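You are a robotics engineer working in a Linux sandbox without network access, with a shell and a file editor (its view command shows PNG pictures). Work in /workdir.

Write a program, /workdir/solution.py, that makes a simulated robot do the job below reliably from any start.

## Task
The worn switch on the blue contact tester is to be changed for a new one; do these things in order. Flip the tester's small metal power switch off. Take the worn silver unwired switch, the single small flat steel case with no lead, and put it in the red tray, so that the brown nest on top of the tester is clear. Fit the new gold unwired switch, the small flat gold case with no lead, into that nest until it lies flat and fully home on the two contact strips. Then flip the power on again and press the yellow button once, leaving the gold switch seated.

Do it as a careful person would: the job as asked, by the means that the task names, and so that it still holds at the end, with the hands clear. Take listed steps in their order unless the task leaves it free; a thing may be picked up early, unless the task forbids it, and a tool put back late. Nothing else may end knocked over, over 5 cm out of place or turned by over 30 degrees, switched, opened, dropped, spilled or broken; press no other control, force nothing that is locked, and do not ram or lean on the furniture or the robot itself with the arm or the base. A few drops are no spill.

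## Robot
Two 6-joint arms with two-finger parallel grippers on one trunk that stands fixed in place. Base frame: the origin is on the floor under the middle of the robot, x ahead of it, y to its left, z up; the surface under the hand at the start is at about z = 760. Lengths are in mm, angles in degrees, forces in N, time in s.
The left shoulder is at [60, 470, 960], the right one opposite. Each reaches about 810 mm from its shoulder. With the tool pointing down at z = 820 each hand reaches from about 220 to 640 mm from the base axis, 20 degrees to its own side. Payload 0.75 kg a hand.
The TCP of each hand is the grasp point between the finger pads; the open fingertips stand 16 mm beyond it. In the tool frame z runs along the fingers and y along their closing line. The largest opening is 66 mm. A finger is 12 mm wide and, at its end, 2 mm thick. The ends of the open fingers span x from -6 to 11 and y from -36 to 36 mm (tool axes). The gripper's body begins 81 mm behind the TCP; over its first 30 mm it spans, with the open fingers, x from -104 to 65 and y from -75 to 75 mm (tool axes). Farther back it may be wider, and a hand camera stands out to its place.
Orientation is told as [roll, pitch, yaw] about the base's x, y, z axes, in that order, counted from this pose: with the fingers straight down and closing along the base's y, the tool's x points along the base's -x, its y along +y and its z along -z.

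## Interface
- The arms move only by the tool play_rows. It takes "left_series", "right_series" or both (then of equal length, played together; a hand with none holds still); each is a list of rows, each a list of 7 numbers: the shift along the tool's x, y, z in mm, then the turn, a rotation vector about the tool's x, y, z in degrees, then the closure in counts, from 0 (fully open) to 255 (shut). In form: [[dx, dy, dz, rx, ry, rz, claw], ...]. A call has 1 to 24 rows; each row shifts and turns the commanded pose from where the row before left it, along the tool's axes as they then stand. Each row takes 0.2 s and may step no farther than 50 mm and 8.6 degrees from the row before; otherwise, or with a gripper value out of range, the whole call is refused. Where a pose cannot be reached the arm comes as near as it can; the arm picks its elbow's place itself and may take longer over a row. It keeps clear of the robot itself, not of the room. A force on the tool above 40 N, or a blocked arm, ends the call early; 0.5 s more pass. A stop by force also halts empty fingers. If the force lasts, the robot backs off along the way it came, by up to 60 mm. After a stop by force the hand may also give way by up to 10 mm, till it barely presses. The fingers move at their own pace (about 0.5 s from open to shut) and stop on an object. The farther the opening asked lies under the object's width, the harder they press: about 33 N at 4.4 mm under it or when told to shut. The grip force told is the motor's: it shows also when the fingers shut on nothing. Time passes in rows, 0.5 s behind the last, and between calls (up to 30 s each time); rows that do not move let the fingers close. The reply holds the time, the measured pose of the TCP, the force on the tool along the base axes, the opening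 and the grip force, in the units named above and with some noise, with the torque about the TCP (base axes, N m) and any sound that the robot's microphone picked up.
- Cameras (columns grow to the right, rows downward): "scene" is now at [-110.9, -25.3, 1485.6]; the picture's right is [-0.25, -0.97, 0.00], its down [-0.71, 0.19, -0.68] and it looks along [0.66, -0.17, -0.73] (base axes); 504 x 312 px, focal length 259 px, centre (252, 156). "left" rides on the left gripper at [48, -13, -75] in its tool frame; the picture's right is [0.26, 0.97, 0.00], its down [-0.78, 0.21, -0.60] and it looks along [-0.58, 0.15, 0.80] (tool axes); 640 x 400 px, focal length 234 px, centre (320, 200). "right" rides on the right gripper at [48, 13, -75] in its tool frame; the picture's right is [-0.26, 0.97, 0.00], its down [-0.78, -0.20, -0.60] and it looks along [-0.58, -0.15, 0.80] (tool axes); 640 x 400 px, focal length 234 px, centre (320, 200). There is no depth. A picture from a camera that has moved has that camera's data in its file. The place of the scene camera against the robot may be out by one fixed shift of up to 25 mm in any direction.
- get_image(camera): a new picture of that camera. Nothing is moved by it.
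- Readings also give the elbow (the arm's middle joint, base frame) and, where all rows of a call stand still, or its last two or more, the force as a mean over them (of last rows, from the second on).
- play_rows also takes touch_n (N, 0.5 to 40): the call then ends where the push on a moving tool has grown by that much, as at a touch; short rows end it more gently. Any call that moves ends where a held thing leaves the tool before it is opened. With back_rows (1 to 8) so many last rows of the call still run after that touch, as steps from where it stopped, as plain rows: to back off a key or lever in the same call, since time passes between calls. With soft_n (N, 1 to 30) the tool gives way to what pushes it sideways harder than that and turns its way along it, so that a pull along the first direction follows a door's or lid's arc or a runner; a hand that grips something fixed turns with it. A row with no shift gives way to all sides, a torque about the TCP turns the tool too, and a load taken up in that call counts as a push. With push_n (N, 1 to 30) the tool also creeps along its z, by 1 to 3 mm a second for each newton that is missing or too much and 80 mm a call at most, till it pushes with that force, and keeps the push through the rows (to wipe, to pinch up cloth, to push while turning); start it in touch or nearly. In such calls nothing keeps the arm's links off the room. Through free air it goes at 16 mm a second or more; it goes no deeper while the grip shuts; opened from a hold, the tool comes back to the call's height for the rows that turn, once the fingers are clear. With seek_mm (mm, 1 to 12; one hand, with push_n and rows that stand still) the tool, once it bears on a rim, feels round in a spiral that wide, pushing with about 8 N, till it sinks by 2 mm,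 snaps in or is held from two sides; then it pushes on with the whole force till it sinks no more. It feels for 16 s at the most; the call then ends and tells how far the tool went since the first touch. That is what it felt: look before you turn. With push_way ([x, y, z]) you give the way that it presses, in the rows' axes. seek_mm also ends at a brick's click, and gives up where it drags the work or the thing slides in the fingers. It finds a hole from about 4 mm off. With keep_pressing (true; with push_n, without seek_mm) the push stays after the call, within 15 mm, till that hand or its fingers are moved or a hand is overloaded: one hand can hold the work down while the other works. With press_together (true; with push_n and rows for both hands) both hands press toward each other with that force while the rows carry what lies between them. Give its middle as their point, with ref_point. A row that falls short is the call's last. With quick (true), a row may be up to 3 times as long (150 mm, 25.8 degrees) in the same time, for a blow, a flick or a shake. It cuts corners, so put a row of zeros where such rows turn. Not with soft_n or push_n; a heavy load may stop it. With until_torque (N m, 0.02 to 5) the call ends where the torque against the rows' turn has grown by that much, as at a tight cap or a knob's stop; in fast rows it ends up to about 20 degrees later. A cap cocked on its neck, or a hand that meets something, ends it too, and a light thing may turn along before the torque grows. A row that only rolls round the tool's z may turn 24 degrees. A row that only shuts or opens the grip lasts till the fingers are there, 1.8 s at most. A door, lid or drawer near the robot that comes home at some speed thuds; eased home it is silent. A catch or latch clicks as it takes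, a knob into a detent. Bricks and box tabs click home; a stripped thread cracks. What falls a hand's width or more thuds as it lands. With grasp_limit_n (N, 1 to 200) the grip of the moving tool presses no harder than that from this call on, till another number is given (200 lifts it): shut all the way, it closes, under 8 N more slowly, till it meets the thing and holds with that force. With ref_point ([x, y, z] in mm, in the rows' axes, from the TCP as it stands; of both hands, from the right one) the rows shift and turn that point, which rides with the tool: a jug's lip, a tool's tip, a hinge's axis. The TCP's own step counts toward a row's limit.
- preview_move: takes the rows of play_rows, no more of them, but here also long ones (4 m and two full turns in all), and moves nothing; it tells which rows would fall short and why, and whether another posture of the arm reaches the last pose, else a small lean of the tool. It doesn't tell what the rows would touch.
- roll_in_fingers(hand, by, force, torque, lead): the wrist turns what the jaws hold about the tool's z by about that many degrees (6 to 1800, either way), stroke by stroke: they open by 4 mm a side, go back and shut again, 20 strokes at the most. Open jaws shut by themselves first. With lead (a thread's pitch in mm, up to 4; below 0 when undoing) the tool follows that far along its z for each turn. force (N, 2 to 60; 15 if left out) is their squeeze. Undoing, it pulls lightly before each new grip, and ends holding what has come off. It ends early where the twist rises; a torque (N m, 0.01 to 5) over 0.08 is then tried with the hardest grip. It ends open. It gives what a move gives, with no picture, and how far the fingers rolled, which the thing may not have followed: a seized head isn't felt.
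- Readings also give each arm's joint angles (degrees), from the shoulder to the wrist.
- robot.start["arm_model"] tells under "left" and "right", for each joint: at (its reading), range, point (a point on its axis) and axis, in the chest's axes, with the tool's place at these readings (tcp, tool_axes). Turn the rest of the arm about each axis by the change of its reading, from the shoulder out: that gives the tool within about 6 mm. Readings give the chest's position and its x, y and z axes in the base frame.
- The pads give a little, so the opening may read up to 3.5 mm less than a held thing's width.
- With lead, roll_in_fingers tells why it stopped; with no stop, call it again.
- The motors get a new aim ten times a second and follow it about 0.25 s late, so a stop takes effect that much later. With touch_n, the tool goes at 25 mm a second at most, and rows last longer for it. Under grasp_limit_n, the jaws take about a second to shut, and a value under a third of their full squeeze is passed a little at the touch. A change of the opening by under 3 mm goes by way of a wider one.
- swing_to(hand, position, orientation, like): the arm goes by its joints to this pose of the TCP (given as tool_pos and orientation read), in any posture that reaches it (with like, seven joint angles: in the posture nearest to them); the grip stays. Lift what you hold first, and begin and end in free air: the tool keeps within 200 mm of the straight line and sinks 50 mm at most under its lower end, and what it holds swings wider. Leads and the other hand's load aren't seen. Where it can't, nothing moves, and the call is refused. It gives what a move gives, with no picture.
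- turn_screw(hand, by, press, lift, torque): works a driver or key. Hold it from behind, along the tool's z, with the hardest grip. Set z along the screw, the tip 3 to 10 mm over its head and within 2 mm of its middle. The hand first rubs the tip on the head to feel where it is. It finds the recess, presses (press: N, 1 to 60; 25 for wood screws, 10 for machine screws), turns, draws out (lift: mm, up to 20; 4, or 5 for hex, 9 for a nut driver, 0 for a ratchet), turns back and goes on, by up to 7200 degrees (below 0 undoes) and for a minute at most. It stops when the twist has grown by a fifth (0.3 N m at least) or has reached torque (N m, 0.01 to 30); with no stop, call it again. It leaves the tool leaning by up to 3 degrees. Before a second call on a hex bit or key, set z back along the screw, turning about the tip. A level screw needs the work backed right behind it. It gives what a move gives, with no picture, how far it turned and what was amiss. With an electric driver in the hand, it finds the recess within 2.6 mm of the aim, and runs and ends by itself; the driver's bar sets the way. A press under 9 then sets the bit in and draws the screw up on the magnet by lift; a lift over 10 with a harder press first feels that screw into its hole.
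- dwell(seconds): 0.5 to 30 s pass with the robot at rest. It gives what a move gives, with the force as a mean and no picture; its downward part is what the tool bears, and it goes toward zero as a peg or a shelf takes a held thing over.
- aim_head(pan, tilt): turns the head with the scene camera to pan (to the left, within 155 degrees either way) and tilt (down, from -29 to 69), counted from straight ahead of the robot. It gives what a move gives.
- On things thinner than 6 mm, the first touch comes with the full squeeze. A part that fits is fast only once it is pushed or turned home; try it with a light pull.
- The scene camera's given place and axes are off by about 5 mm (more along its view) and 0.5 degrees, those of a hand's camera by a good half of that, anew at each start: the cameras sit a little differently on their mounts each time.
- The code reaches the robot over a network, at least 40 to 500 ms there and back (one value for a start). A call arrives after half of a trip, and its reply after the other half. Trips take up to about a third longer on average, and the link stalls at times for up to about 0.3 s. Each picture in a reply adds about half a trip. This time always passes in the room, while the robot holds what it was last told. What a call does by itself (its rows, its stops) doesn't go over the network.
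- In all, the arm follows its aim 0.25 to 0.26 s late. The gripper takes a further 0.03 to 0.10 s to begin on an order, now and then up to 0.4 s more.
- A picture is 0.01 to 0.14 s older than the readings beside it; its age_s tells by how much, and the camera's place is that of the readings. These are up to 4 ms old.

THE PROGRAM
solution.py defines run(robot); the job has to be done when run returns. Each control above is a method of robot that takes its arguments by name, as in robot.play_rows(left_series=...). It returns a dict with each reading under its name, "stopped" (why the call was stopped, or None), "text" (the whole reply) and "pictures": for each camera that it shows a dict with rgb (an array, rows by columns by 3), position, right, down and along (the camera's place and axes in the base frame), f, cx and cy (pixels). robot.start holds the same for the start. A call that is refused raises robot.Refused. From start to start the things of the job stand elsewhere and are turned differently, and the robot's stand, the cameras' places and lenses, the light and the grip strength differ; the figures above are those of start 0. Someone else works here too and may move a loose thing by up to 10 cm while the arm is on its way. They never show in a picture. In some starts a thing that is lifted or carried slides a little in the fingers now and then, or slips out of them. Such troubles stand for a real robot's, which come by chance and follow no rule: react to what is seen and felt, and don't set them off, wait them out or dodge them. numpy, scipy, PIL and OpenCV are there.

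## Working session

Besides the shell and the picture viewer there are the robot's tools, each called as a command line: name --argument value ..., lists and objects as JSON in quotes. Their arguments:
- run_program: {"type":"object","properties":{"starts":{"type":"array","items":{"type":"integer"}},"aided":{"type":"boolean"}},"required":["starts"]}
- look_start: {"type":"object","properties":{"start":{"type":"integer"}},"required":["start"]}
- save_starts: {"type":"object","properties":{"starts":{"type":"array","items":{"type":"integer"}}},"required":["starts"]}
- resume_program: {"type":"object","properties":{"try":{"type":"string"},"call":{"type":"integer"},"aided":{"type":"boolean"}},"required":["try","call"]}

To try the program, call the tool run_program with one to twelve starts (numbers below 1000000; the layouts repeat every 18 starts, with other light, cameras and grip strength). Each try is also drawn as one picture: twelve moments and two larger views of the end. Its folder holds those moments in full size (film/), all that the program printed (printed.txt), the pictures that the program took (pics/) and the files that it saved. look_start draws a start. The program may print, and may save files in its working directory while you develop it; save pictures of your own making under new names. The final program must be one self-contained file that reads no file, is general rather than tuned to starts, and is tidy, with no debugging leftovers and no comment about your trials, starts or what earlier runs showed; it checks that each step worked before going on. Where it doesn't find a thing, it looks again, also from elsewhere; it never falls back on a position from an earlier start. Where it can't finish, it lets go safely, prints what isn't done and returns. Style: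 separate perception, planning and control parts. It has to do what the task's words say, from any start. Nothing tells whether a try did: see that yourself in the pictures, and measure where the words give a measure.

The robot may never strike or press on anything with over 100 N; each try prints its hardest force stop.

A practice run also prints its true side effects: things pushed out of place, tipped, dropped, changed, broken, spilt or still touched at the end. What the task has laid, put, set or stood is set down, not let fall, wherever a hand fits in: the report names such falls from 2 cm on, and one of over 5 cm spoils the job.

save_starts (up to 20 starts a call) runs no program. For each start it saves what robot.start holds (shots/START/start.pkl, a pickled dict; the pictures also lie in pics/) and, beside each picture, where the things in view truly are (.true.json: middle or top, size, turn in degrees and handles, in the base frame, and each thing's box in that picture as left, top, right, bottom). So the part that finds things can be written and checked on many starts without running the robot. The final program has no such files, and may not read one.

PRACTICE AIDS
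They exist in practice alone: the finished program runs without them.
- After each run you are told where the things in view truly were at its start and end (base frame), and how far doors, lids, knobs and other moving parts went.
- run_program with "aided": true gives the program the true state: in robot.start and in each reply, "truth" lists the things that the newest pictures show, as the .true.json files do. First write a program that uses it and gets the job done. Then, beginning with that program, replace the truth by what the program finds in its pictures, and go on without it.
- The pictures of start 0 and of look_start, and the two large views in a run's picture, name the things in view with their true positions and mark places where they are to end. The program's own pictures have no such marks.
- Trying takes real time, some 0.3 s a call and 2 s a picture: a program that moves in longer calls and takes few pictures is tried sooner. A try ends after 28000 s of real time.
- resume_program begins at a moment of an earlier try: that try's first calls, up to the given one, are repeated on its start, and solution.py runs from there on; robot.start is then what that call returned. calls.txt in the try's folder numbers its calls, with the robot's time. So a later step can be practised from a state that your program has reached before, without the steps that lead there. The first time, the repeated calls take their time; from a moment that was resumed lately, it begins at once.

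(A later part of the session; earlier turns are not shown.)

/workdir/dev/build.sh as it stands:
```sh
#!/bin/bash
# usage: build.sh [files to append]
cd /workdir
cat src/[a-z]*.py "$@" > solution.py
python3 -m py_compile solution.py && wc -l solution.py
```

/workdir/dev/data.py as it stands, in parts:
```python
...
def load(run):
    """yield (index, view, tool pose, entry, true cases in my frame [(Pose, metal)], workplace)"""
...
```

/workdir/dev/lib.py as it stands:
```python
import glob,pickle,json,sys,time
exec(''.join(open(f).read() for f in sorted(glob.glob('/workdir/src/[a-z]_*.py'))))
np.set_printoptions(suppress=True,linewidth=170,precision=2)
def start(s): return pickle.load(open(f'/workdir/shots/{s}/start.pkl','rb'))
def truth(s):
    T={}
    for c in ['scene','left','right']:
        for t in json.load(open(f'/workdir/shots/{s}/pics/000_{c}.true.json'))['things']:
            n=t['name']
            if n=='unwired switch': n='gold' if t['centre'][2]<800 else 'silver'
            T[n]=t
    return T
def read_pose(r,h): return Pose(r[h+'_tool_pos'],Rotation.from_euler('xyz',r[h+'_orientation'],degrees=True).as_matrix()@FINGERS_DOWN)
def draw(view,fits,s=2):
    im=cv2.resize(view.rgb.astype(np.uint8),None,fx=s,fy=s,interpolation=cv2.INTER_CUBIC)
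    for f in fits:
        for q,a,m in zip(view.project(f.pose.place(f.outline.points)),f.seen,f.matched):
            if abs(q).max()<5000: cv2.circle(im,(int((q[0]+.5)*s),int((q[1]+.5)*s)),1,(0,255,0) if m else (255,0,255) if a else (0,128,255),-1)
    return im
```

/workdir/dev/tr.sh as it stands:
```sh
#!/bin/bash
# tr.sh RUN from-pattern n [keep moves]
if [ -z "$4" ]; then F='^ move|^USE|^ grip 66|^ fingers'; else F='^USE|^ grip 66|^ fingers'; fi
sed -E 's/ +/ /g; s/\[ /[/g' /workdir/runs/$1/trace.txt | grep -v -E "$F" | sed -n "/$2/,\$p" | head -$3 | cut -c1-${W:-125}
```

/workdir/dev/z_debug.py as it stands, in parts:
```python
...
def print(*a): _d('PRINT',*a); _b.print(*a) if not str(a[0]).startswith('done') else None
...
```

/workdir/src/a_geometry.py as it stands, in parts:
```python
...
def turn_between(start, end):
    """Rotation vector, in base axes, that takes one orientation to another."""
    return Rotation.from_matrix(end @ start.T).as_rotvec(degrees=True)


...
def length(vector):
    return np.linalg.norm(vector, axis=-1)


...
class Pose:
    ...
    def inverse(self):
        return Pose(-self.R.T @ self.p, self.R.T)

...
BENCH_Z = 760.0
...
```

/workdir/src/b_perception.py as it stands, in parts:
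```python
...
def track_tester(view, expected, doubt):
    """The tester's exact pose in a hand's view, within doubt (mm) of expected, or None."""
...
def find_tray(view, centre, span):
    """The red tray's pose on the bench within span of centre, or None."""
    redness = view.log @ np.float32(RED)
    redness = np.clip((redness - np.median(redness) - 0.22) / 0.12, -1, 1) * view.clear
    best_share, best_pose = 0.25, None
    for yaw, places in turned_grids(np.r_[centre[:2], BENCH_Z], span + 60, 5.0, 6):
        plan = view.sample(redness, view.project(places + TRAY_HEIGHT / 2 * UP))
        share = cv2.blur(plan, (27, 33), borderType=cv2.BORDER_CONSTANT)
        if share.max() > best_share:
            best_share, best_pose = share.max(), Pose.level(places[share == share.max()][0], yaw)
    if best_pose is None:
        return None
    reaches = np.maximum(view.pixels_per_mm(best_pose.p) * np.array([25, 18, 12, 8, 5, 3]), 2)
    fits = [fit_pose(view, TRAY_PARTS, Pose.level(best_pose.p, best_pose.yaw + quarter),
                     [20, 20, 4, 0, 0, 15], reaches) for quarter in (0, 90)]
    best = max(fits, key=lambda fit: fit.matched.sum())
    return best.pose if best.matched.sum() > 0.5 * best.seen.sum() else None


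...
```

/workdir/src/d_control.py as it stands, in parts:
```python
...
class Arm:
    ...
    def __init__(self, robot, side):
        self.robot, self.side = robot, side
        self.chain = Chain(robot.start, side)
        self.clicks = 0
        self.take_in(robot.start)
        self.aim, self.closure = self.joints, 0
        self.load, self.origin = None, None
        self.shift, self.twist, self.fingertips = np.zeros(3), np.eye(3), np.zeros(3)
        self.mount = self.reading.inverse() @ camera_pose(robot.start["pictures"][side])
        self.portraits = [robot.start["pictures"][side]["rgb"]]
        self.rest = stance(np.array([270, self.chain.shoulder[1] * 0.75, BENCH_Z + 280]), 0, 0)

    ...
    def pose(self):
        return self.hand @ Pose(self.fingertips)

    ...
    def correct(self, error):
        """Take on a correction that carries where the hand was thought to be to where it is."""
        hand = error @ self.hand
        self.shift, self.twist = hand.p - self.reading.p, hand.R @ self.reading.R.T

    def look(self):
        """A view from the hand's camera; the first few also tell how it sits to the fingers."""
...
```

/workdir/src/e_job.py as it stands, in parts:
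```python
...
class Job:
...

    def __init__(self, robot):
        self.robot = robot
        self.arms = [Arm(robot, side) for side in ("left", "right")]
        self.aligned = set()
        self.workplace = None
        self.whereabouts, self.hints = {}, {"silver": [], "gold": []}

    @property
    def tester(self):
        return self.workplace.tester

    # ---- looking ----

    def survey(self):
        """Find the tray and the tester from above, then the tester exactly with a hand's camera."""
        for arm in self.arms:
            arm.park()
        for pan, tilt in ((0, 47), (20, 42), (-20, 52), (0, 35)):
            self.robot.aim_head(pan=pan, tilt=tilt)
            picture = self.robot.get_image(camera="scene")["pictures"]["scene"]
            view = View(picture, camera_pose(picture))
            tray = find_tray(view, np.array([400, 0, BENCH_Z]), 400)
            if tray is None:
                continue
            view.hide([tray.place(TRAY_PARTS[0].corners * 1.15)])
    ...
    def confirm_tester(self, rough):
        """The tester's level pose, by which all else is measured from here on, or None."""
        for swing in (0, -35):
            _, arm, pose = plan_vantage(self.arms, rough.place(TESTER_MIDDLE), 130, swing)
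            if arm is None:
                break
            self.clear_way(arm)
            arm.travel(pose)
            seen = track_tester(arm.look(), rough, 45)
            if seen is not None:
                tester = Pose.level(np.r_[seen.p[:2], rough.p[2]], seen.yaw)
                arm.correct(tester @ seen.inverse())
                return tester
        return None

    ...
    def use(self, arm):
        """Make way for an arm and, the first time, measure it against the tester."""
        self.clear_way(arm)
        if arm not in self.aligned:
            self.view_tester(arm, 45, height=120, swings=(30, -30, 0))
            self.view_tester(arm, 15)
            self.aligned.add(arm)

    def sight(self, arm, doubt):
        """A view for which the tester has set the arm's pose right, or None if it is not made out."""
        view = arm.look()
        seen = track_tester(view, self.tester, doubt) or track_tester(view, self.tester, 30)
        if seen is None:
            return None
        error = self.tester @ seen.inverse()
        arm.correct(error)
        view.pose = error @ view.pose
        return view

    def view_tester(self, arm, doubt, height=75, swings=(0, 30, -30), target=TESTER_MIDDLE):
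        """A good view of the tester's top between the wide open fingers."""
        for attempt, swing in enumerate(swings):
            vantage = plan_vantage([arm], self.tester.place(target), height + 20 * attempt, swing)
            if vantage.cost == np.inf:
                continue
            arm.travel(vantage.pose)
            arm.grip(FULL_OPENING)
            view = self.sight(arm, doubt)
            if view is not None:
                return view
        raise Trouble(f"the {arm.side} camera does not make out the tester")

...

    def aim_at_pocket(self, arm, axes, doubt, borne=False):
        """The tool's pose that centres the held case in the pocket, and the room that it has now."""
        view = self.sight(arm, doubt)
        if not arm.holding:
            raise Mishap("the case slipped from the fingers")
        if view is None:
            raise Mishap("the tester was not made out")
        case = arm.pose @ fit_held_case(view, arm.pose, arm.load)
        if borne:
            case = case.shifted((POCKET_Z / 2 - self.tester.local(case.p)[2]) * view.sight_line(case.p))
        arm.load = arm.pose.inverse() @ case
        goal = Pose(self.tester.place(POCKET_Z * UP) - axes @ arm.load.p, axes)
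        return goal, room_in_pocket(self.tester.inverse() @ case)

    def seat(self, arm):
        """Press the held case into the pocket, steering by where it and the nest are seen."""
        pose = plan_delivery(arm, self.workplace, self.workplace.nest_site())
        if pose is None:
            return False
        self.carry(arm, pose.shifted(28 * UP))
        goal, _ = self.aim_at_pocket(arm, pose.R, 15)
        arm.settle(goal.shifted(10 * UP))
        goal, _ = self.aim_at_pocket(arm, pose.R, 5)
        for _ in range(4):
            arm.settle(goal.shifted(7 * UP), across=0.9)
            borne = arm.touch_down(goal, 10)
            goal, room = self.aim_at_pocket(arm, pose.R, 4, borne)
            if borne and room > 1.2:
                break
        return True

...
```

```bash
cd /workdir; W=150 dev/tr.sh 017_start1 'look#38' 150 | grep -v -E '^ (correct|cases 823)' | head -90; cat dev/last.py
```

```text
 look#38 l tip[-43.1 10.2 44.4] h-30 l20 w66.0
 seated [0.1 -2.2 -0.8] y92.9 t0.0 q 1.86 room 0.3 gold TRUE[0. -2. -2. 0.]
PLAN 106 ('left', -3, 32) direct
PICK
 grip 48 l tip[1.8 -3.7 34.4] h-3 l32 w48.0
 look#39 l tip[1.3 -3.8 34.3] h-3 l32 w48.0
 cases 832 | [-1.9 -3.3 0. ] y89.7 t2.6 q2.02 gold crowded | [38.7 17. 0. ] y-179.4 t2.3 q1.54 silver crowded
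 look#40 l tip[0.8 -4.2 15.7] h-4 l32 w48.0
 cases 832 | [-2.4 -3.4 0.1] y90.5 t2.3 q2.11 gold crowded
 grip 0 l tip[1. -3. 3.1] h-4 l32 w23.0
SEAT
 look#41 l tip[-0.3 -0.4 27. ] h-4 l32 w23.0
 held [6.4 0. 19.9] -> [5.3 -0.1 19.6] [-0. 4.9 0.2] [0.1 -0.5 22.9] y89.8 t5.5 TRUE[0. 0. 22. 1.]
 look#42 l tip[-0.4 0.7 11.4] h-4 l32 w23.0
 held [5.3 -0.1 19.6] -> [4.6 -0.1 22.6] [-0. -0.2 0. ] [1.8 0.6 5.1] y89.9 t4.8 TRUE[0. 1. 6. 0.]
 touch True
 look#43 l tip[-1.8 -0.4 2.9] h-4 l32 w23.0
 held [4.6 -0.1 22.6] -> [3.7 0.1 22. ] [-0. -1.1 0.1] [0.5 0.2 -2.7] y89.1 t3.5 TRUE[-2. 0. -2. 0.]
 touch True
 look#44 l tip[0.4 -1.4 2.6] h-4 l32 w23.0
 held [5.1 -0.3 19.1] -> [5.2 0.1 19.1] [-0. -0.8 0. ] [0.1 -1.7 -0.9] y89.2 t2.9 TRUE[1. -1. -2. 0.]
LET_GO
 grip 33 l tip[0.4 -2.5 3.4] h-4 l32 w33.0
LOCATE gold
 look#45 l tip[-68. -0.8 73. ] h-15 l20 w66.0
 cases 832 | [-1.5 -1.8 0. ] y88.9 t1.7 q2.15 gold crowded
GOLD_IS_SEATED
 look#46 l tip[-44.5 -0.3 50.9] h-15 l20 w66.0
 seated [-1.5 -2. -0.8] y90.0 t0.0 q 1.91 room 1.0 gold TRUE[0. -2. -2. 0.]
PRINT done: seat the gold switch in the nest
FLIP_LEVER
 look#47 r tip[-4.3 -133.4 27.9] h56 l14 w66.0
 grip 36 r tip[-10.4 -127.5 26. ] h58 l14 w36.0
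 look#48 r tip[-5.1 -133.7 3.6] h56 l14 w36.0
 SOUND [('heard', 'click')]
 look#49 r tip[-50.5 -26.1 72.2] h15 l31 w66.0
 ink 0.65 seen 1.00
PRINT done: switch the power on
PRESS_BUTTON
 look#50 r tip[-53.5 -25.1 70.3] h15 l31 w66.0
 ink 0.64 seen 1.00
 look#51 r tip[-2. -69.6 24.3] h30 l20 w66.0
 grip 0 r tip[-3.5 -76.6 23.1] h30 l20 w0.0
 SOUND [('heard', 'click')]
 look#52 r tip[-54.5 -23.9 73.6] h15 l31 w66.0
 ink 0.62 seen 1.00
 corr -0.10839462451190028
PRINT done: press the yellow button
import pickle,numpy as np,cv2,sys
exec(open('/workdir/dev/lib.py').read())
# last look of each run, cropped on the tester's panel
ims=[]
for run in sys.argv[1:]:
    L=pickle.load(open(run+'/log.pkl','rb')); T=Pose(*pickle.load(open(run+'/tester.pkl','rb')))
    e=L[-1]; cam=Pose(*e['pose']); l=cam.local(T.place([25,-35,0])); px=l[:2]*e['f']/l[2]+e['c']; h=95*e['f']/l[2]
    s=190/h; M=np.array([[-s,0,190+s*px[0]],[0,-s,120+s*px[1]]])
    im=cv2.warpAffine(np.ascontiguousarray(e['rgb'][:,:,::-1]),M,(380,240),flags=cv2.INTER_CUBIC)
    cv2.putText(im,run.split('/')[-1],(5,20),0,0.6,(0,255,255),2); ims.append(im)
nc=min(4,len(ims))
while len(ims)%nc: ims.append(ims[0]*0)
cv2.imwrite('dev/a.png',np.vstack([np.hstack(ims[i:i+nc]) for i in range(0,len(ims),nc)]))
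```

```bash
cd /workdir; python3 dev/last.py runs/017_start1 runs/017_start5 runs/017_start6 runs/017_start9; W=150 dev/tr.sh 017_start6 'LOCATE gold' 200 | grep -v -E '^ (cases 823)' | head -100
```

```text
LOCATE gold
 look#12 r tip[-274.8 -44. 40.9] h-0 l0 w65.8
 cases 760 | [-229.9 -58. -77.9] y165.9 t0.4 q2.16 gold 
 correct [0. 0. 5.9] [0. 0. 0.]
PLAN 118 ('left', -105, 32) direct
 look#13 l tip[-90.5 -13.9 110.9] h-30 l19 w66.0
 correct [6.1 -4.3 3.9] [2.1 0.1 -2.4]
 look#14 l tip[-80.7 -38.7 66.9] h-15 l29 w66.0
 correct [-0.9 0.7 -0.5] [-0.4 -0.5 -0.2]
PICK
 grip 48 l tip[-230.1 -57. -45.3] h-106 l32 w48.0
 look#15 l tip[-230.1 -56.3 -45.2] h-105 l32 w48.0
PRINT gold switch: the case was not seen there; looking again
UNBURDEN
LET_GO
 grip 58 l tip[-229.7 -57.6 -45.5] h-105 l32 w58.0
LOCATE gold
 look#16 l tip[-270.4 -69.1 40.2] h-0 l1 w66.0
 cases 760 | [-236.5 -51. -73.2] y166.7 t0.6 q2.02 gold 
 correct [0. 0. 1.2] [0. 0. 0.]
PLAN 122 ('left', -104, 24) direct
PICK
 grip 48 l tip[-237.4 -49.1 -41.1] h-105 l24 w48.0
 look#17 l tip[-237.4 -48.8 -40.7] h-105 l24 w48.0
PRINT gold switch: the case was not seen there; looking again
UNBURDEN
LET_GO
 grip 58 l tip[-237.2 -49.9 -40.3] h-105 l24 w58.0
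LOCATE gold
 look#18 l tip[-270.6 -65.3 42.9] h-0 l1 w66.0
 cases 760 | [-236.3 -51. -72.7] y166.8 t0.6 q2.06 gold 
 correct [0. 0. 0.7] [0. 0. 0.]
PLAN 134 ('left', -104, 24) direct
PICK
 grip 48 l tip[-237.1 -52.1 -38.3] h-104 l24 w48.0
 look#19 l tip[-237.3 -51.9 -37.8] h-104 l25 w48.0
 cases 760 | [-234.2 -50. -67.7] y168.3 t0.4 q1.52 glare 
 correct [0. 0. -4.3] [0. 0. 0.]
 look#20 l tip[-234.8 -49.3 -57.9] h-103 l24 w48.0
PRINT gold switch: the case was not seen there; looking again
UNBURDEN
LET_GO
 grip 58 l tip[-233.9 -49. -59.8] h-103 l24 w58.0
LOCATE gold
 look#21 l tip[-272.1 -63.4 40.2] h-0 l1 w66.0
 cases 760 | [-236.3 -50.9 -76.5] y166.7 t0.3 q2.04 gold 
 correct [0. 0. 4.5] [0. 0. 0.]
PLAN 138 ('left', -15, 16) direct
PICK
 grip 48 l tip[-236.5 -50.6 -42.2] h-14 l16 w48.0
 look#22 l tip[-236.7 -50.5 -41.8] h-14 l16 w48.0
 cases 760 | [-235.3 -50.2 -72.2] y166.5 t0.9 q1.97 gold 
 correct [0. 0. 0.2] [0. 0. 0.]
 look#23 l tip[-235.2 -48.6 -59.2] h-15 l16 w48.0
 cases 760 | [-235.8 -50.2 -71.2] y166.7 t1.0 q2.01 gold 
 correct [0. 0. -0.8] [0. 0. 0.]
 STOP None ['left hand out of reach, approached as far as the arm can'] [-4.5, 15.5, 11.6]
 touch True
 correct [0. 0. -0.5] [0. 0. 0.]
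 grip 0 l tip[-236.6 -50.9 -67.2] h-14 l15 w17.8
SEAT
 look#24 l tip[-1.5 2.5 15.6] h-91 l15 w17.8
 correct [-0.2 -2.7 -3.4] [0.6 0. -0.2]
 held [3.6 0. 20.9] -> [3.3 -0.3 20.9] [-0. 0.6 0.2] [-2. -1. 7.4] y89.8 t3.2 TRUE[-2. 0. 8. 3.]
 look#25 l tip[0.4 1.4 13.2] h-91 l16 w17.8
 correct [-0.3 -0.1 -0.5] [-0.1 0. -0.1]
 held [3.3 -0.3 20.9] -> [3.3 0.1 20.9] [-0. 0. 0.3] [0.1 0.2 8. ] y89.5 t1.4 TRUE[0. 2. 9. 2.]
 touch True
 look#26 l tip[-0.3 0.6 1.4] h-91 l16 w17.8
 correct [-0. 0.1 0.3] [-0. 0. -0.1]
 held [3.3 0.1 20.9] -> [3.3 0.1 20.9] [0. 0. 0.] KEPT [-0.2 -0.4 -3.1] y89.6 t1.2 TRUE[-1. 1. -2. 0.]
LET_GO
 grip 30 l tip[-0.1 1.1 0.9] h-91 l16 w30.0
LOCATE gold
 look#27 l tip[-67.9 6.2 74.2] h-15 l20 w65.8
 correct [2.1 1.9 -1. ] [-0.1 -0.4 0.4]
 cases 832 | [-3.4 1.7 -0.1] y90.2 t0.4 q2.18 gold crowded
GOLD_IS_SEATED
 look#28 l tip[-44.1 0.7 52.5] h-15 l21 w65.8
 correct [-0.8 -0.8 0.7] [0.1 0.1 0. ]
 seated [-2.6 1.4 -0.8] y89.8 t0.0 q 2.14 room 0.4 gold TRUE[-1. 1. -2. 0.]
 look#29 l tip[-40.4 16.5 43.8] h-30 l20 w65.8
 correct [-0.6 -0.2 1.4] [-0.2 0.8 -0.3]
 seated [1. 1.4 -0.8] y90.2 t0.0 q 1.59 room 1.6 gold TRUE[-1. 1. -2. 0.]
PRINT done: seat the gold switch in the nest
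FLIP_LEVER
 look#30 r tip[-6.2 -133.7 27.8] h59 l14 w65.8
 correct [-0.4 1.6 -2.6] [0.3 -1. -0.6]
 grip 36 r tip[-5.4 -131.9 24.1] h58 l15 w35.8
 look#31 r tip[-7.9 -130.7 7.8] h59 l14 w35.8
 correct [0.4 -0.4 -0.5] [0.2 0. 0. ]
 SOUND [('heard', 'click')]
 look#32 r tip[-54.5 -26.4 70.4] h15 l30 w65.8
 correct [-0.7 1.2 -1. ] [-0.7 1.1 0.3]
 ink 0.63 seen 1.00
PRINT done: switch the power on
PRESS_BUTTON
 look#33 r tip[-55.9 -25.2 68.2] h15 l30 w65.8
 correct [-0.1 0. 0.1] [-0.1 0. -0.1]
 ink 0.61 seen 1.00
```

View /workdir/dev/a.png

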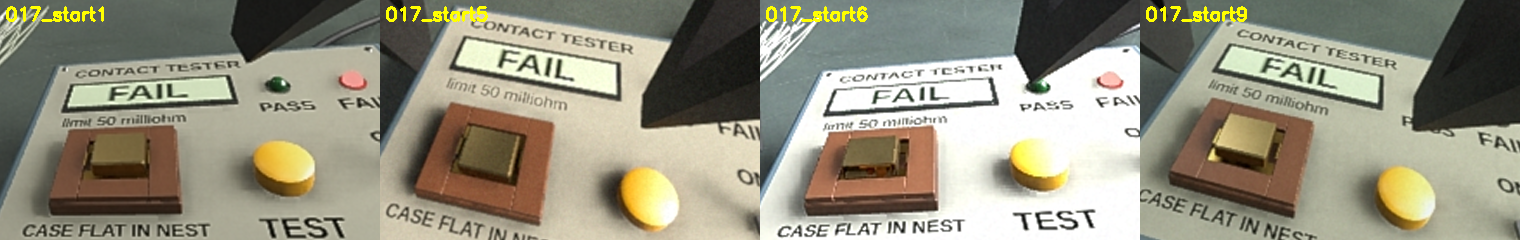

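```bash
cd /workdir; python3 - <<'E'
import pickle,glob
for r in sorted(glob.glob('runs/01[5-7]_start*')):
    try: L=pickle.load(open(r+'/log.pkl','rb'))
    except Exception as e: print(r,e); continue
    print(r)
    for e in (L[0],L[-1]):
        for t in e['truth'] or []:
            if t['name']!='parts tray': print('   ',{k:v for k,v in t.items() if k not in('box',)})
        print()
E
ls runs/017_start1; cat runs/017_start1/printed.txt | tail -20
```

```text
runs/015_start0
    {'name': 'unwired switch', 'centre': [500.0, 65.0, 836.0], 'size': [24.0, 19.0, 8.0], 'yaw': -90.0, 'tilt': 0, 'foot_top_z': [832.0, 840.0]}
    {'name': 'unwired switch', 'centre': [340.0, 50.0, 764.0], 'size': [24.0, 19.0, 8.0], 'yaw': -90.0, 'tilt': 0, 'foot_top_z': [760.0, 768.0]}
    {'name': 'tester nest', 'top': [500.0, 82.0, 830.0], 'size': [30.0, 25.0], 'yaw': -90.0}

    {'name': 'unwired switch', 'centre': [328.0, -172.0, 768.0], 'size': [24.0, 19.0, 8.0], 'yaw': -152.0, 'tilt': 0, 'foot_top_z': [764.0, 772.0]}
    {'name': 'unwired switch', 'centre': [500.0, 81.0, 834.0], 'size': [24.0, 19.0, 8.0], 'yaw': -90.0, 'tilt': 0, 'foot_top_z': [830.0, 838.0]}
    {'name': 'tester nest', 'top': [500.0, 82.0, 830.0], 'size': [30.0, 25.0], 'yaw': -90.0}

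runs/015_start1
    {'name': 'unwired switch', 'centre': [500.0, 15.0, 836.0], 'size': [24.0, 19.0, 8.0], 'yaw': -90.0, 'tilt': 0, 'foot_top_z': [832.0, 840.0]}
    {'name': 'unwired switch', 'centre': [340.0, 0.0, 764.0], 'size': [24.0, 19.0, 8.0], 'yaw': -90.0, 'tilt': 0, 'foot_top_z': [760.0, 768.0]}
    {'name': 'tester nest', 'top': [500.0, 32.0, 830.0], 'size': [30.0, 25.0], 'yaw': -90.0}

    {'name': 'unwired switch', 'centre': [318.0, -214.0, 768.0], 'size': [24.0, 19.0, 8.0], 'yaw': 157.0, 'tilt': 0, 'foot_top_z': [764.0, 772.0]}
    {'name': 'unwired switch', 'centre': [501.0, 29.0, 834.0], 'size': [24.0, 19.0, 8.0], 'yaw': -90.0, 'tilt': 0, 'foot_top_z': [830.0, 838.0]}
    {'name': 'tester nest', 'top': [500.0, 32.0, 830.0], 'size': [30.0, 25.0], 'yaw': -90.0}

runs/015_start4
    {'name': 'unwired switch', 'centre': [562.0, 239.0, 836.0], 'size': [24.0, 19.0, 8.0], 'yaw': -125.0, 'tilt': 0, 'foot_top_z': [832.0, 840.0]}
    {'name': 'unwired switch', 'centre': [322.0, 285.0, 764.0], 'size': [24.0, 19.0, 8.0], 'yaw': 101.0, 'tilt': 0, 'foot_top_z': [760.0, 768.0]}
    {'name': 'tester nest', 'top': [550.0, 232.0, 830.0], 'size': [30.0, 25.0], 'yaw': -90.0}

    {'name': 'unwired switch', 'centre': [410.0, 89.0, 768.0], 'size': [24.0, 19.0, 8.0], 'yaw': 173.0, 'tilt': 0, 'foot_top_z': [764.0, 772.0]}
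    {'name': 'unwired switch', 'centre': [549.0, 234.0, 834.0], 'size': [24.0, 19.0, 8.0], 'yaw': -90.0, 'tilt': 0, 'foot_top_z': [830.0, 838.0]}
    {'name': 'tester nest', 'top': [550.0, 232.0, 830.0], 'size': [30.0, 25.0], 'yaw': -90.0}

runs/015_start5
    {'name': 'unwired switch', 'centre': [500.0, 165.0, 836.0], 'size': [24.0, 19.0, 8.0], 'yaw': -90.0, 'tilt': 0, 'foot_top_z': [832.0, 840.0]}
    {'name': 'unwired switch', 'centre': [340.0, 150.0, 764.0], 'size': [24.0, 19.0, 8.0], 'yaw': -90.0, 'tilt': 0, 'foot_top_z': [760.0, 768.0]}
    {'name': 'tester nest', 'top': [500.0, 182.0, 830.0], 'size': [30.0, 25.0], 'yaw': -90.0}

    {'name': 'unwired switch', 'centre': [500.0, 181.0, 834.0], 'size': [24.0, 19.0, 8.0], 'yaw': 90.0, 'tilt': 0, 'foot_top_z': [830.0, 838.0]}
    {'name': 'tester nest', 'top': [500.0, 182.0, 830.0], 'size': [30.0, 25.0], 'yaw': -90.0}

runs/015_start6
    {'name': 'unwired switch', 'centre': [511.0, 37.0, 836.0], 'size': [24.0, 19.0, 8.0], 'yaw': -70.0, 'tilt': 0, 'foot_top_z': [832.0, 840.0]}
    {'name': 'unwired switch', 'centre': [263.0, -16.0, 764.0], 'size': [24.0, 19.0, 8.0], 'yaw': 167.0, 'tilt': 0, 'foot_top_z': [760.0, 768.0]}
    {'name': 'tester nest', 'top': [500.0, 32.0, 830.0], 'size': [30.0, 25.0], 'yaw': -90.0}

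    {'name': 'unwired switch', 'centre': [363.0, -174.0, 768.0], 'size': [24.0, 19.0, 8.0], 'yaw': -89.0, 'tilt': 0, 'foot_top_z': [764.0, 772.0]}
    {'name': 'unwired switch', 'centre': [296.0, 22.0, 764.0], 'size': [24.0, 19.0, 8.0], 'yaw': 90.0, 'tilt': 0, 'foot_top_z': [760.0, 768.0]}
    {'name': 'tester nest', 'top': [500.0, 32.0, 830.0], 'size': [30.0, 25.0], 'yaw': -90.0}

runs/015_start8
    {'name': 'unwired switch', 'centre': [554.0, 70.0, 836.0], 'size': [24.0, 19.0, 8.0], 'yaw': -45.0, 'tilt': 0, 'foot_top_z': [832.0, 840.0]}
    {'name': 'unwired switch', 'centre': [369.0, -80.0, 764.0], 'size': [24.0, 19.0, 8.0], 'yaw': 137.0, 'tilt': 0, 'foot_top_z': [760.0, 768.0]}
    {'name': 'tester nest', 'top': [550.0, 82.0, 830.0], 'size': [30.0, 25.0], 'yaw': -90.0}

    {'name': 'unwired switch', 'centre': [421.0, -227.0, 768.0], 'size': [24.0, 19.0, 8.0], 'yaw': -62.0, 'tilt': 0, 'foot_top_z': [764.0, 772.0]}
    {'name': 'unwired switch', 'centre': [553.0, 83.0, 834.0], 'size': [24.0, 19.0, 8.0], 'yaw': 90.0, 'tilt': 0, 'foot_top_z': [830.0, 838.0]}
    {'name': 'tester nest', 'top': [550.0, 82.0, 830.0], 'size': [30.0, 25.0], 'yaw': -90.0}

runs/016_start1 [Errno 2] No such file or directory: 'runs/016_start1/log.pkl'
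runs/017_start1
    {'name': 'unwired switch', 'centre': [500.0, 15.0, 836.0], 'size': [24.0, 19.0, 8.0], 'yaw': -90.0, 'tilt': 0, 'foot_top_z': [832.0, 840.0]}
    {'name': 'unwired switch', 'centre': [340.0, 0.0, 764.0], 'size': [24.0, 19.0, 8.0], 'yaw': -90.0, 'tilt': 0, 'foot_top_z': [760.0, 768.0]}
    {'name': 'tester nest', 'top': [500.0, 32.0, 830.0], 'size': [30.0, 25.0], 'yaw': -90.0}

    {'name': 'unwired switch', 'centre': [322.0, -224.0, 768.0], 'size': [24.0, 19.0, 8.0], 'yaw': 157.0, 'tilt': 0, 'foot_top_z': [764.0, 772.0]}
    {'name': 'unwired switch', 'centre': [500.0, 30.0, 834.0], 'size': [24.0, 19.0, 8.0], 'yaw': -90.0, 'tilt': 0, 'foot_top_z': [830.0, 838.0]}
    {'name': 'tester nest', 'top': [500.0, 32.0, 830.0], 'size': [30.0, 25.0], 'yaw': -90.0}

runs/017_start5
    {'name': 'unwired switch', 'centre': [500.0, 165.0, 836.0], 'size': [24.0, 19.0, 8.0], 'yaw': -90.0, 'tilt': 0, 'foot_top_z': [832.0, 840.0]}
    {'name': 'unwired switch', 'centre': [340.0, 150.0, 764.0], 'size': [24.0, 19.0, 8.0], 'yaw': -90.0, 'tilt': 0, 'foot_top_z': [760.0, 768.0]}
    {'name': 'tester nest', 'top': [500.0, 182.0, 830.0], 'size': [30.0, 25.0], 'yaw': -90.0}

    {'name': 'unwired switch', 'centre': [498.0, 182.0, 834.0], 'size': [24.0, 19.0, 8.0], 'yaw': -91.0, 'tilt': 0, 'foot_top_z': [830.0, 838.0]}
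    {'name': 'tester nest', 'top': [500.0, 182.0, 830.0], 'size': [30.0, 25.0], 'yaw': -90.0}

runs/017_start6
    {'name': 'unwired switch', 'centre': [511.0, 37.0, 836.0], 'size': [24.0, 19.0, 8.0], 'yaw': -70.0, 'tilt': 0, 'foot_top_z': [832.0, 840.0]}
    {'name': 'unwired switch', 'centre': [263.0, -16.0, 764.0], 'size': [24.0, 19.0, 8.0], 'yaw': 167.0, 'tilt': 0, 'foot_top_z': [760.0, 768.0]}
    {'name': 'tester nest', 'top': [500.0, 32.0, 830.0], 'size': [30.0, 25.0], 'yaw': -90.0}

    {'name': 'unwired switch', 'centre': [369.0, -175.0, 768.0], 'size': [24.0, 19.0, 8.0], 'yaw': -89.0, 'tilt': 0, 'foot_top_z': [764.0, 772.0]}
    {'name': 'unwired switch', 'centre': [499.0, 33.0, 834.0], 'size': [24.0, 19.0, 8.0], 'yaw': 90.0, 'tilt': 0, 'foot_top_z': [830.0, 838.0]}
    {'name': 'tester nest', 'top': [500.0, 32.0, 830.0], 'size': [30.0, 25.0], 'yaw': -90.0}

runs/017_start9
    {'name': 'unwired switch', 'centre': [493.0, 144.0, 836.0], 'size': [24.0, 19.0, 8.0], 'yaw': -168.0, 'tilt': 0, 'foot_top_z': [832.0, 840.0]}
    {'name': 'unwired switch', 'centre': [350.0, 210.0, 764.0], 'size': [24.0, 19.0, 8.0], 'yaw': -74.0, 'tilt': 0, 'foot_top_z': [760.0, 768.0]}
    {'name': 'tester nest', 'top': [500.0, 132.0, 830.0], 'size': [30.0, 25.0], 'yaw': -90.0}

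    {'name': 'unwired switch', 'centre': [317.0, -174.0, 768.0], 'size': [24.0, 19.0, 8.0], 'yaw': -60.0, 'tilt': 0, 'foot_top_z': [764.0, 772.0]}
    {'name': 'unwired switch', 'centre': [500.0, 133.0, 834.0], 'size': [24.0, 19.0, 8.0], 'yaw': -89.0, 'tilt': 0, 'foot_top_z': [830.0, 838.0]}
    {'name': 'tester nest', 'top': [500.0, 132.0, 830.0], 'size': [30.0, 25.0], 'yaw': -90.0}

calls.txt
film
film.png
log.pkl
pics
printed.txt
solution.py
tester.pkl
trace.txt
silver switch: the case was not seen there; looking again
```

```bash
cd /workdir; W=140 dev/tr.sh 017_start9 'LOCATE' 200 | grep -v -E '^ (cases 823|correct|ink|grip)' | head -75
```

```text
LOCATE silver
 look#6 l tip[-44.7 -7. 75.7] h0 l11 w65.9
 cases 832 | [-7.2 11.2 -0. ] y11.8 t0.3 q2.18 silver crowded | [-21.9 127.5 0. ] y65.2 t1.4 q2.02 silver crowded
PLAN 17 ('left', -77, 8) handover
PICK
 look#7 l tip[-8.5 10.6 34.6] h-77 l8 w48.0
 cases 832 | [-6.5 11.4 0.1] y12.6 t2.0 q2.04 silver 
 look#8 l tip[-6.1 9.3 13.1] h-76 l8 w48.0
 cases 832 | [-6.6 11.3 -0.1] y12.2 t0.2 q1.76 silver 
LAY_ASIDE
 touch True
LET_GO
LOCATE silver
 look#9 l tip[-233.2 -142.3 45.8] h0 l10 w65.8
 cases 760 | [-155.5 -129.1 -71.7] y90.6 t0.6 q2.10 silver | [-168.9 -260.7 -86.6] y-163.0 t0.8 q1.50 silver crowded
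PLAN 9 ('right', 2, 8) direct
 look#10 r tip[-128.1 -98.7 113.2] h30 l29 w65.9
 look#11 r tip[-59.9 -105.5 65.4] h45 l30 w65.9
PICK
 look#12 r tip[-156.1 -132. -56. ] h2 l7 w48.0
 cases 760 | [-160.1 -126.4 -68.6] y89.1 t0.9 q1.81 silver 
 look#13 r tip[-159.4 -127.2 -62.1] h0 l8 w48.0
 cases 760 | [-160. -126.6 -72.1] y88.8 t1.0 q1.62 silver 
 touch True
LAY_IN_TRAY
 look#14 r tip[-212.2 -315.7 35.3] h30 l7 w22.8
 tray [-217.3 -306.5 -112. ] y106.3 t0.0
 look#15 r tip[-231.3 -316.3 40.7] h30 l8 w22.8
 tray [-190.2 -301.1 -73.5] y16.4 t0.0
 look#16 r tip[-204.5 -310.1 41.4] h30 l8 w22.8
 tray [-202.4 -302.9 -113.3] y106.3 t0.0
 look#17 r tip[-215.2 -311.7 41.5] h30 l8 w22.8
 tray [-214.2 -306.3 -113.1] y106.4 t0.0
 look#18 r tip[-228.5 -313.8 42.8] h30 l8 w22.8
 tray [-190.5 -301. -73.4] y16.4 t0.0
LAY_ASIDE
 touch True
LET_GO
LOCATE silver
 look#19 r tip[-212.5 -112.3 45.1] h0 l0 w65.8
 cases 760 | [-159.7 -132.5 -67.2] y90.4 t1.0 q2.07 silver | [-182.7 -264.6 -77.5] y-160.8 t1.3 q1.64 silver crowded
PLAN 6 ('right', 2, 0) direct
PICK
 look#20 r tip[-161.2 -130.6 -41. ] h2 l0 w47.7
 cases 760 | [-160.1 -130.5 -75. ] y89.8 t0.8 q2.06 silver 
 look#21 r tip[-161.9 -131.3 -60.8] h1 l0 w47.7
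 cases 760 | [-160.5 -129.5 -72.4] y89.6 t0.8 q1.93 silver 
 touch True
LAY_IN_TRAY
 look#22 r tip[-189.4 -299.8 45.6] h30 l1 w22.8
 tray [-198.6 -302.6 -116.2] y106.5 t0.0
 look#23 r tip[-197.8 -304.8 44. ] h30 l0 w22.8
 tray [-179.6 -297. -73.4] y16.5 t0.0
 look#24 r tip[-178.7 -297.6 44.8] h30 l1 w22.8
 tray [-191.6 -301.1 -116. ] y106.5 t0.0
 look#25 r tip[-192.1 -301.9 41.2] h30 l0 w22.8
 tray [-204.4 -305. -114.8] y106.5 t0.0
 look#26 r tip[-205.2 -304.9 44.3] h30 l1 w22.8
 tray [-189.2 -300.1 -73.4] y16.4 t0.0
LAY_ASIDE
 touch True
LET_GO
LOCATE silver
 look#27 r tip[-225.9 -112.3 41.1] h-0 l0 w65.8
 cases 760 | [-173.5 -131. -70.4] y90.0 t1.1 q2.09 silver | [-181.9 -269.1 -81.8] y-163.5 t0.1 q1.68 silver crowded
PLAN 6 ('right', 1, 0) direct
PICK
 look#28 r tip[-175. -130.9 -41. ] h1 l0 w47.7
 cases 760 | [-175.4 -128.4 -72.7] y89.5 t0.4 q2.10 silver 
 look#29 r tip[-176.6 -128. -60.3] h0 l0 w47.7
 cases 760 | [-175.2 -128. -72.5] y89.0 t0.8 q2.01 silver 
 touch True
LAY_IN_TRAY
 look#30 r tip[-189.1 -300. 42.5] h30 l0 w22.8
 tray [-188.9 -299.7 -73.7] y16.5 t0.0
```

View /workdir/runs/017_start9/film.png

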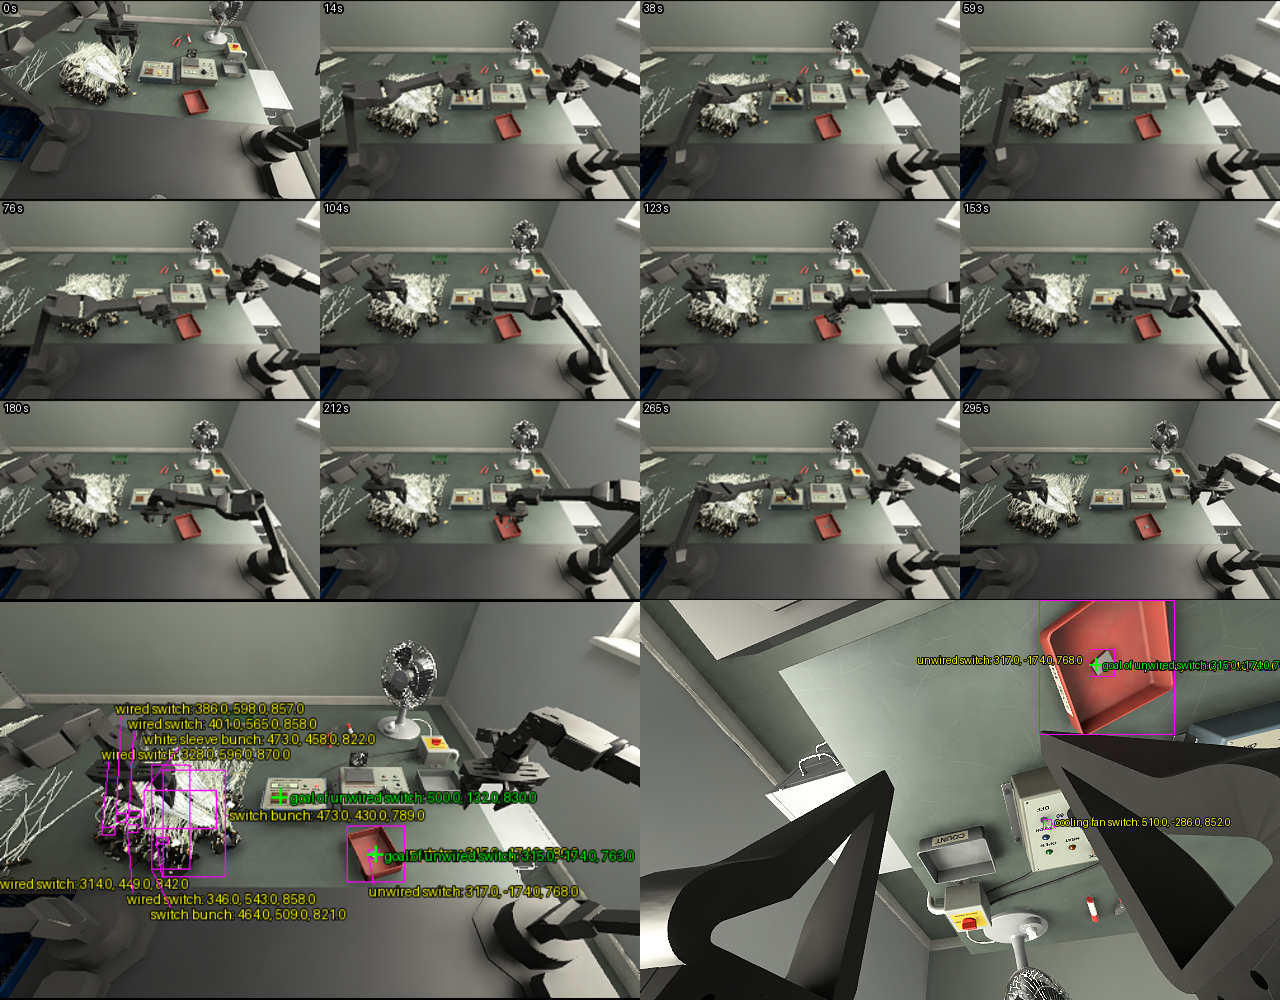

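```bash
cd /workdir; cat dev/m2.py dev/data.py dev/lib.py; python3 dev/m2.py runs/017_start9 14,15,22 0.6 3 2>&1 || python3 dev/m2.py 017_start9 14,15,22 0.6 3
```

```text
import pickle,numpy as np,cv2,sys
L=pickle.load(open(sys.argv[1]+'/log.pkl','rb'))
idx=[int(a) for a in sys.argv[2].split(',')]; sc=float(sys.argv[3]); nc=int(sys.argv[4])
ims=[]
for i in idx:
    im=np.ascontiguousarray(L[i]['rgb'][::-1,::-1,::-1]); im=cv2.resize(im,None,fx=sc,fy=sc,interpolation=cv2.INTER_AREA if sc<1 else cv2.INTER_CUBIC)
    cv2.putText(im,str(i),(5,20),0,0.7,(0,255,255),2); ims.append(im)
while len(ims)%nc: ims.append(ims[0]*0)
cv2.imwrite('dev/a.png',np.vstack([np.hstack(ims[i:i+nc]) for i in range(0,len(ims),nc)]))
exec(open('/workdir/dev/lib.py').read())
import os
def load(run):
    """yield (index, view, tool pose, entry, true cases in my frame [(Pose, metal)], workplace)"""
    L=pickle.load(open(run+'/log.pkl','rb')); T=Pose(*pickle.load(open(run+'/tester.pkl','rb')))
    nest=next(t for e in L for t in (e['truth'] or []) if t['name']=='tester nest')
    M=T@Pose.level(np.array(nest['top'])+[0,0,2],nest['yaw']+90).inverse()
    tray=None
    for i,e in enumerate(L):
        v=View(dict(rgb=e['rgb'],f=e['f'],cx=e['c'][0]+.5,cy=e['c'][1]+.5),Pose(*e['pose']))
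        tool=v.pose@Pose(*e['tool_cam'])
        v.hide([tool.place(f) for h in FINGER_HULLS for f in both_fingers(h,e['opening'])])
        cases=[(M@Pose.level(np.array(t['centre'])-[0,0,4],t['yaw']),t['tilt']) for t in e['truth'] if t['name']=='unwired switch']
        for t in e['truth']:
            if t['name']=='parts tray': tray=M@Pose.level(np.array(t['centre'])-[0,0,20],t['yaw'])
        yield i,v,tool,e,cases,Workplace(T,tray or Pose([0,-900,760]),np.zeros((1,3)))
import glob,pickle,json,sys,time
exec(''.join(open(f).read() for f in sorted(glob.glob('/workdir/src/[a-z]_*.py'))))
np.set_printoptions(suppress=True,linewidth=170,precision=2)
def start(s): return pickle.load(open(f'/workdir/shots/{s}/start.pkl','rb'))
def truth(s):
    T={}
    for c in ['scene','left','right']:
        for t in json.load(open(f'/workdir/shots/{s}/pics/000_{c}.true.json'))['things']:
            n=t['name']
            if n=='unwired switch': n='gold' if t['centre'][2]<800 else 'silver'
            T[n]=t
    return T
def read_pose(r,h): return Pose(r[h+'_tool_pos'],Rotation.from_euler('xyz',r[h+'_orientation'],degrees=True).as_matrix()@FINGERS_DOWN)
def draw(view,fits,s=2):
    im=cv2.resize(view.rgb.astype(np.uint8),None,fx=s,fy=s,interpolation=cv2.INTER_CUBIC)
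    for f in fits:
        for q,a,m in zip(view.project(f.pose.place(f.outline.points)),f.seen,f.matched):
            if abs(q).max()<5000: cv2.circle(im,(int((q[0]+.5)*s),int((q[1]+.5)*s)),1,(0,255,0) if m else (255,0,255) if a else (0,128,255),-1)
    return im
```

View /workdir/dev/a.png

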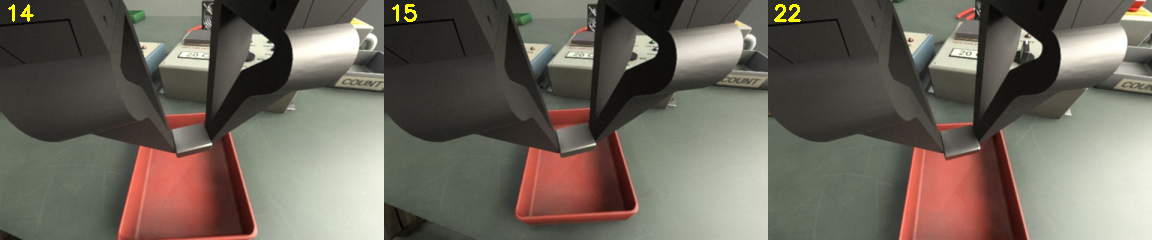

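```bash
cd /workdir; cat > dev/ed.py <<'E'
def sub(path,old,new,count=1):
    s=open(path).read()
    assert s.count(old)>=1,(path,old)
    assert count!=1 or s.count(old)==1,(path,old,s.count(old))
    open(path,'w').write(s.replace(old,new))
A,B,C,D,J=['/workdir/src/'+n+'.py' for n in('a_geometry','b_perception','c_planning','d_control','e_job')]
E
python3 - <<'E'
exec(open('/workdir/dev/ed.py').read())
sub(B,"""    best = max(fits, key=lambda fit: fit.matched.sum())
    return best.pose if best.matched.sum() > 0.5 * best.seen.sum() else None
""","""    fits = [fit for fit in fits
            if abs(fit.pose.p[2] - BENCH_Z) < 22 and fit.matched.sum() > 0.5 * fit.seen.sum()]
    return max(fits, key=lambda fit: fit.matched.sum()).pose if fits else None
""")
sub(D,"""        self.load, self.origin = None, None
""","""        self.load, self.origin, self.measured_at = None, None, None
""")
sub(D,"""    @property
    def holding(self):""","""    @property
    def doubt(self):
        \"\"\"How far (mm) the pose may be off, by how far the hand has gone since it was measured.\"\"\"
        if self.measured_at is None:
            return 45.0
        change = self.measured_at.inverse() @ self.reading
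        return min(30.0, 4 + length(change.p) / 8 + length(turn_between(np.eye(3), change.R)) / 3)

    @property
    def holding(self):""")
sub(J,"""            seen = track_tester(arm.look(), rough, 45)
""","""            seen = track_tester(arm.look(), rough, 45)
""")
sub(J,"""            self.view_tester(arm, 45, height=120, swings=(30, -30, 0))
            self.view_tester(arm, 15)
            self.aligned.add(arm)
""","""            self.view_tester(arm, height=120, swings=(30, -30, 0))
            self.view_tester(arm)
""")
sub(J,"if arm not in self.aligned:","if arm.measured_at is None:")
sub(J,"        self.aligned = set()\n","")
sub(J,"def sight(self, arm, doubt):","def sight(self, arm):")
sub(J,"track_tester(view, self.tester, doubt) or","track_tester(view, self.tester, arm.doubt) or")
sub(J,"""        arm.correct(error)
        view.pose""","""        arm.correct(error)
        arm.measured_at = arm.reading
        view.pose""")
sub(J,"def view_tester(self, arm, doubt, height","def view_tester(self, arm, height")
sub(J,"self.sight(arm, doubt)","self.sight(arm)",2)
import re
s=open(J).read()
s=re.sub(r"self\.sight\(arm, \d+\)","self.sight(arm)",s)
s=re.sub(r"self\.view_tester\(arm, \d+, ","self.view_tester(arm, ",s)
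s=s.replace("def aim_at_pocket(self, arm, axes, doubt, borne","def aim_at_pocket(self, arm, axes, borne")
s=re.sub(r"self\.aim_at_pocket\(arm, pose\.R, \d+","self.aim_at_pocket(arm, pose.R",s)
open(J,'w').write(s)
E
grep -n "sight(\|view_tester(\|aim_at_pocket(" src/e_job.py; dev/build.sh dev/z_debug.py
```

```text
82:            self.view_tester(arm, height=120, swings=(30, -30, 0))
83:            self.view_tester(arm)
85:    def sight(self, arm):
97:    def view_tester(self, arm, height=75, swings=(0, 30, -30), target=TESTER_MIDDLE):
105:            view = self.sight(arm)
112:            view = self.view_tester(arm, swings=swings, target=DISPLAY_MIDDLE - [15, 0, 0])
153:        view = self.sight(arm) if self.workplace.over_tester(point, 30) else None
208:            view = self.view_tester(arm, height=45, swings=swings, target=np.zeros(3))
239:        self.sight(arm)
242:        self.sight(arm)
259:            self.sight(arm)
274:        view = self.sight(arm) if self.workplace.over_tester(case.p) else arm.look()
352:    def aim_at_pocket(self, arm, axes, borne=False):
354:        view = self.sight(arm)
372:        goal, _ = self.aim_at_pocket(arm, pose.R)
374:        goal, _ = self.aim_at_pocket(arm, pose.R)
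378:            goal, room = self.aim_at_pocket(arm, pose.R, borne)
1614 solution.py
```

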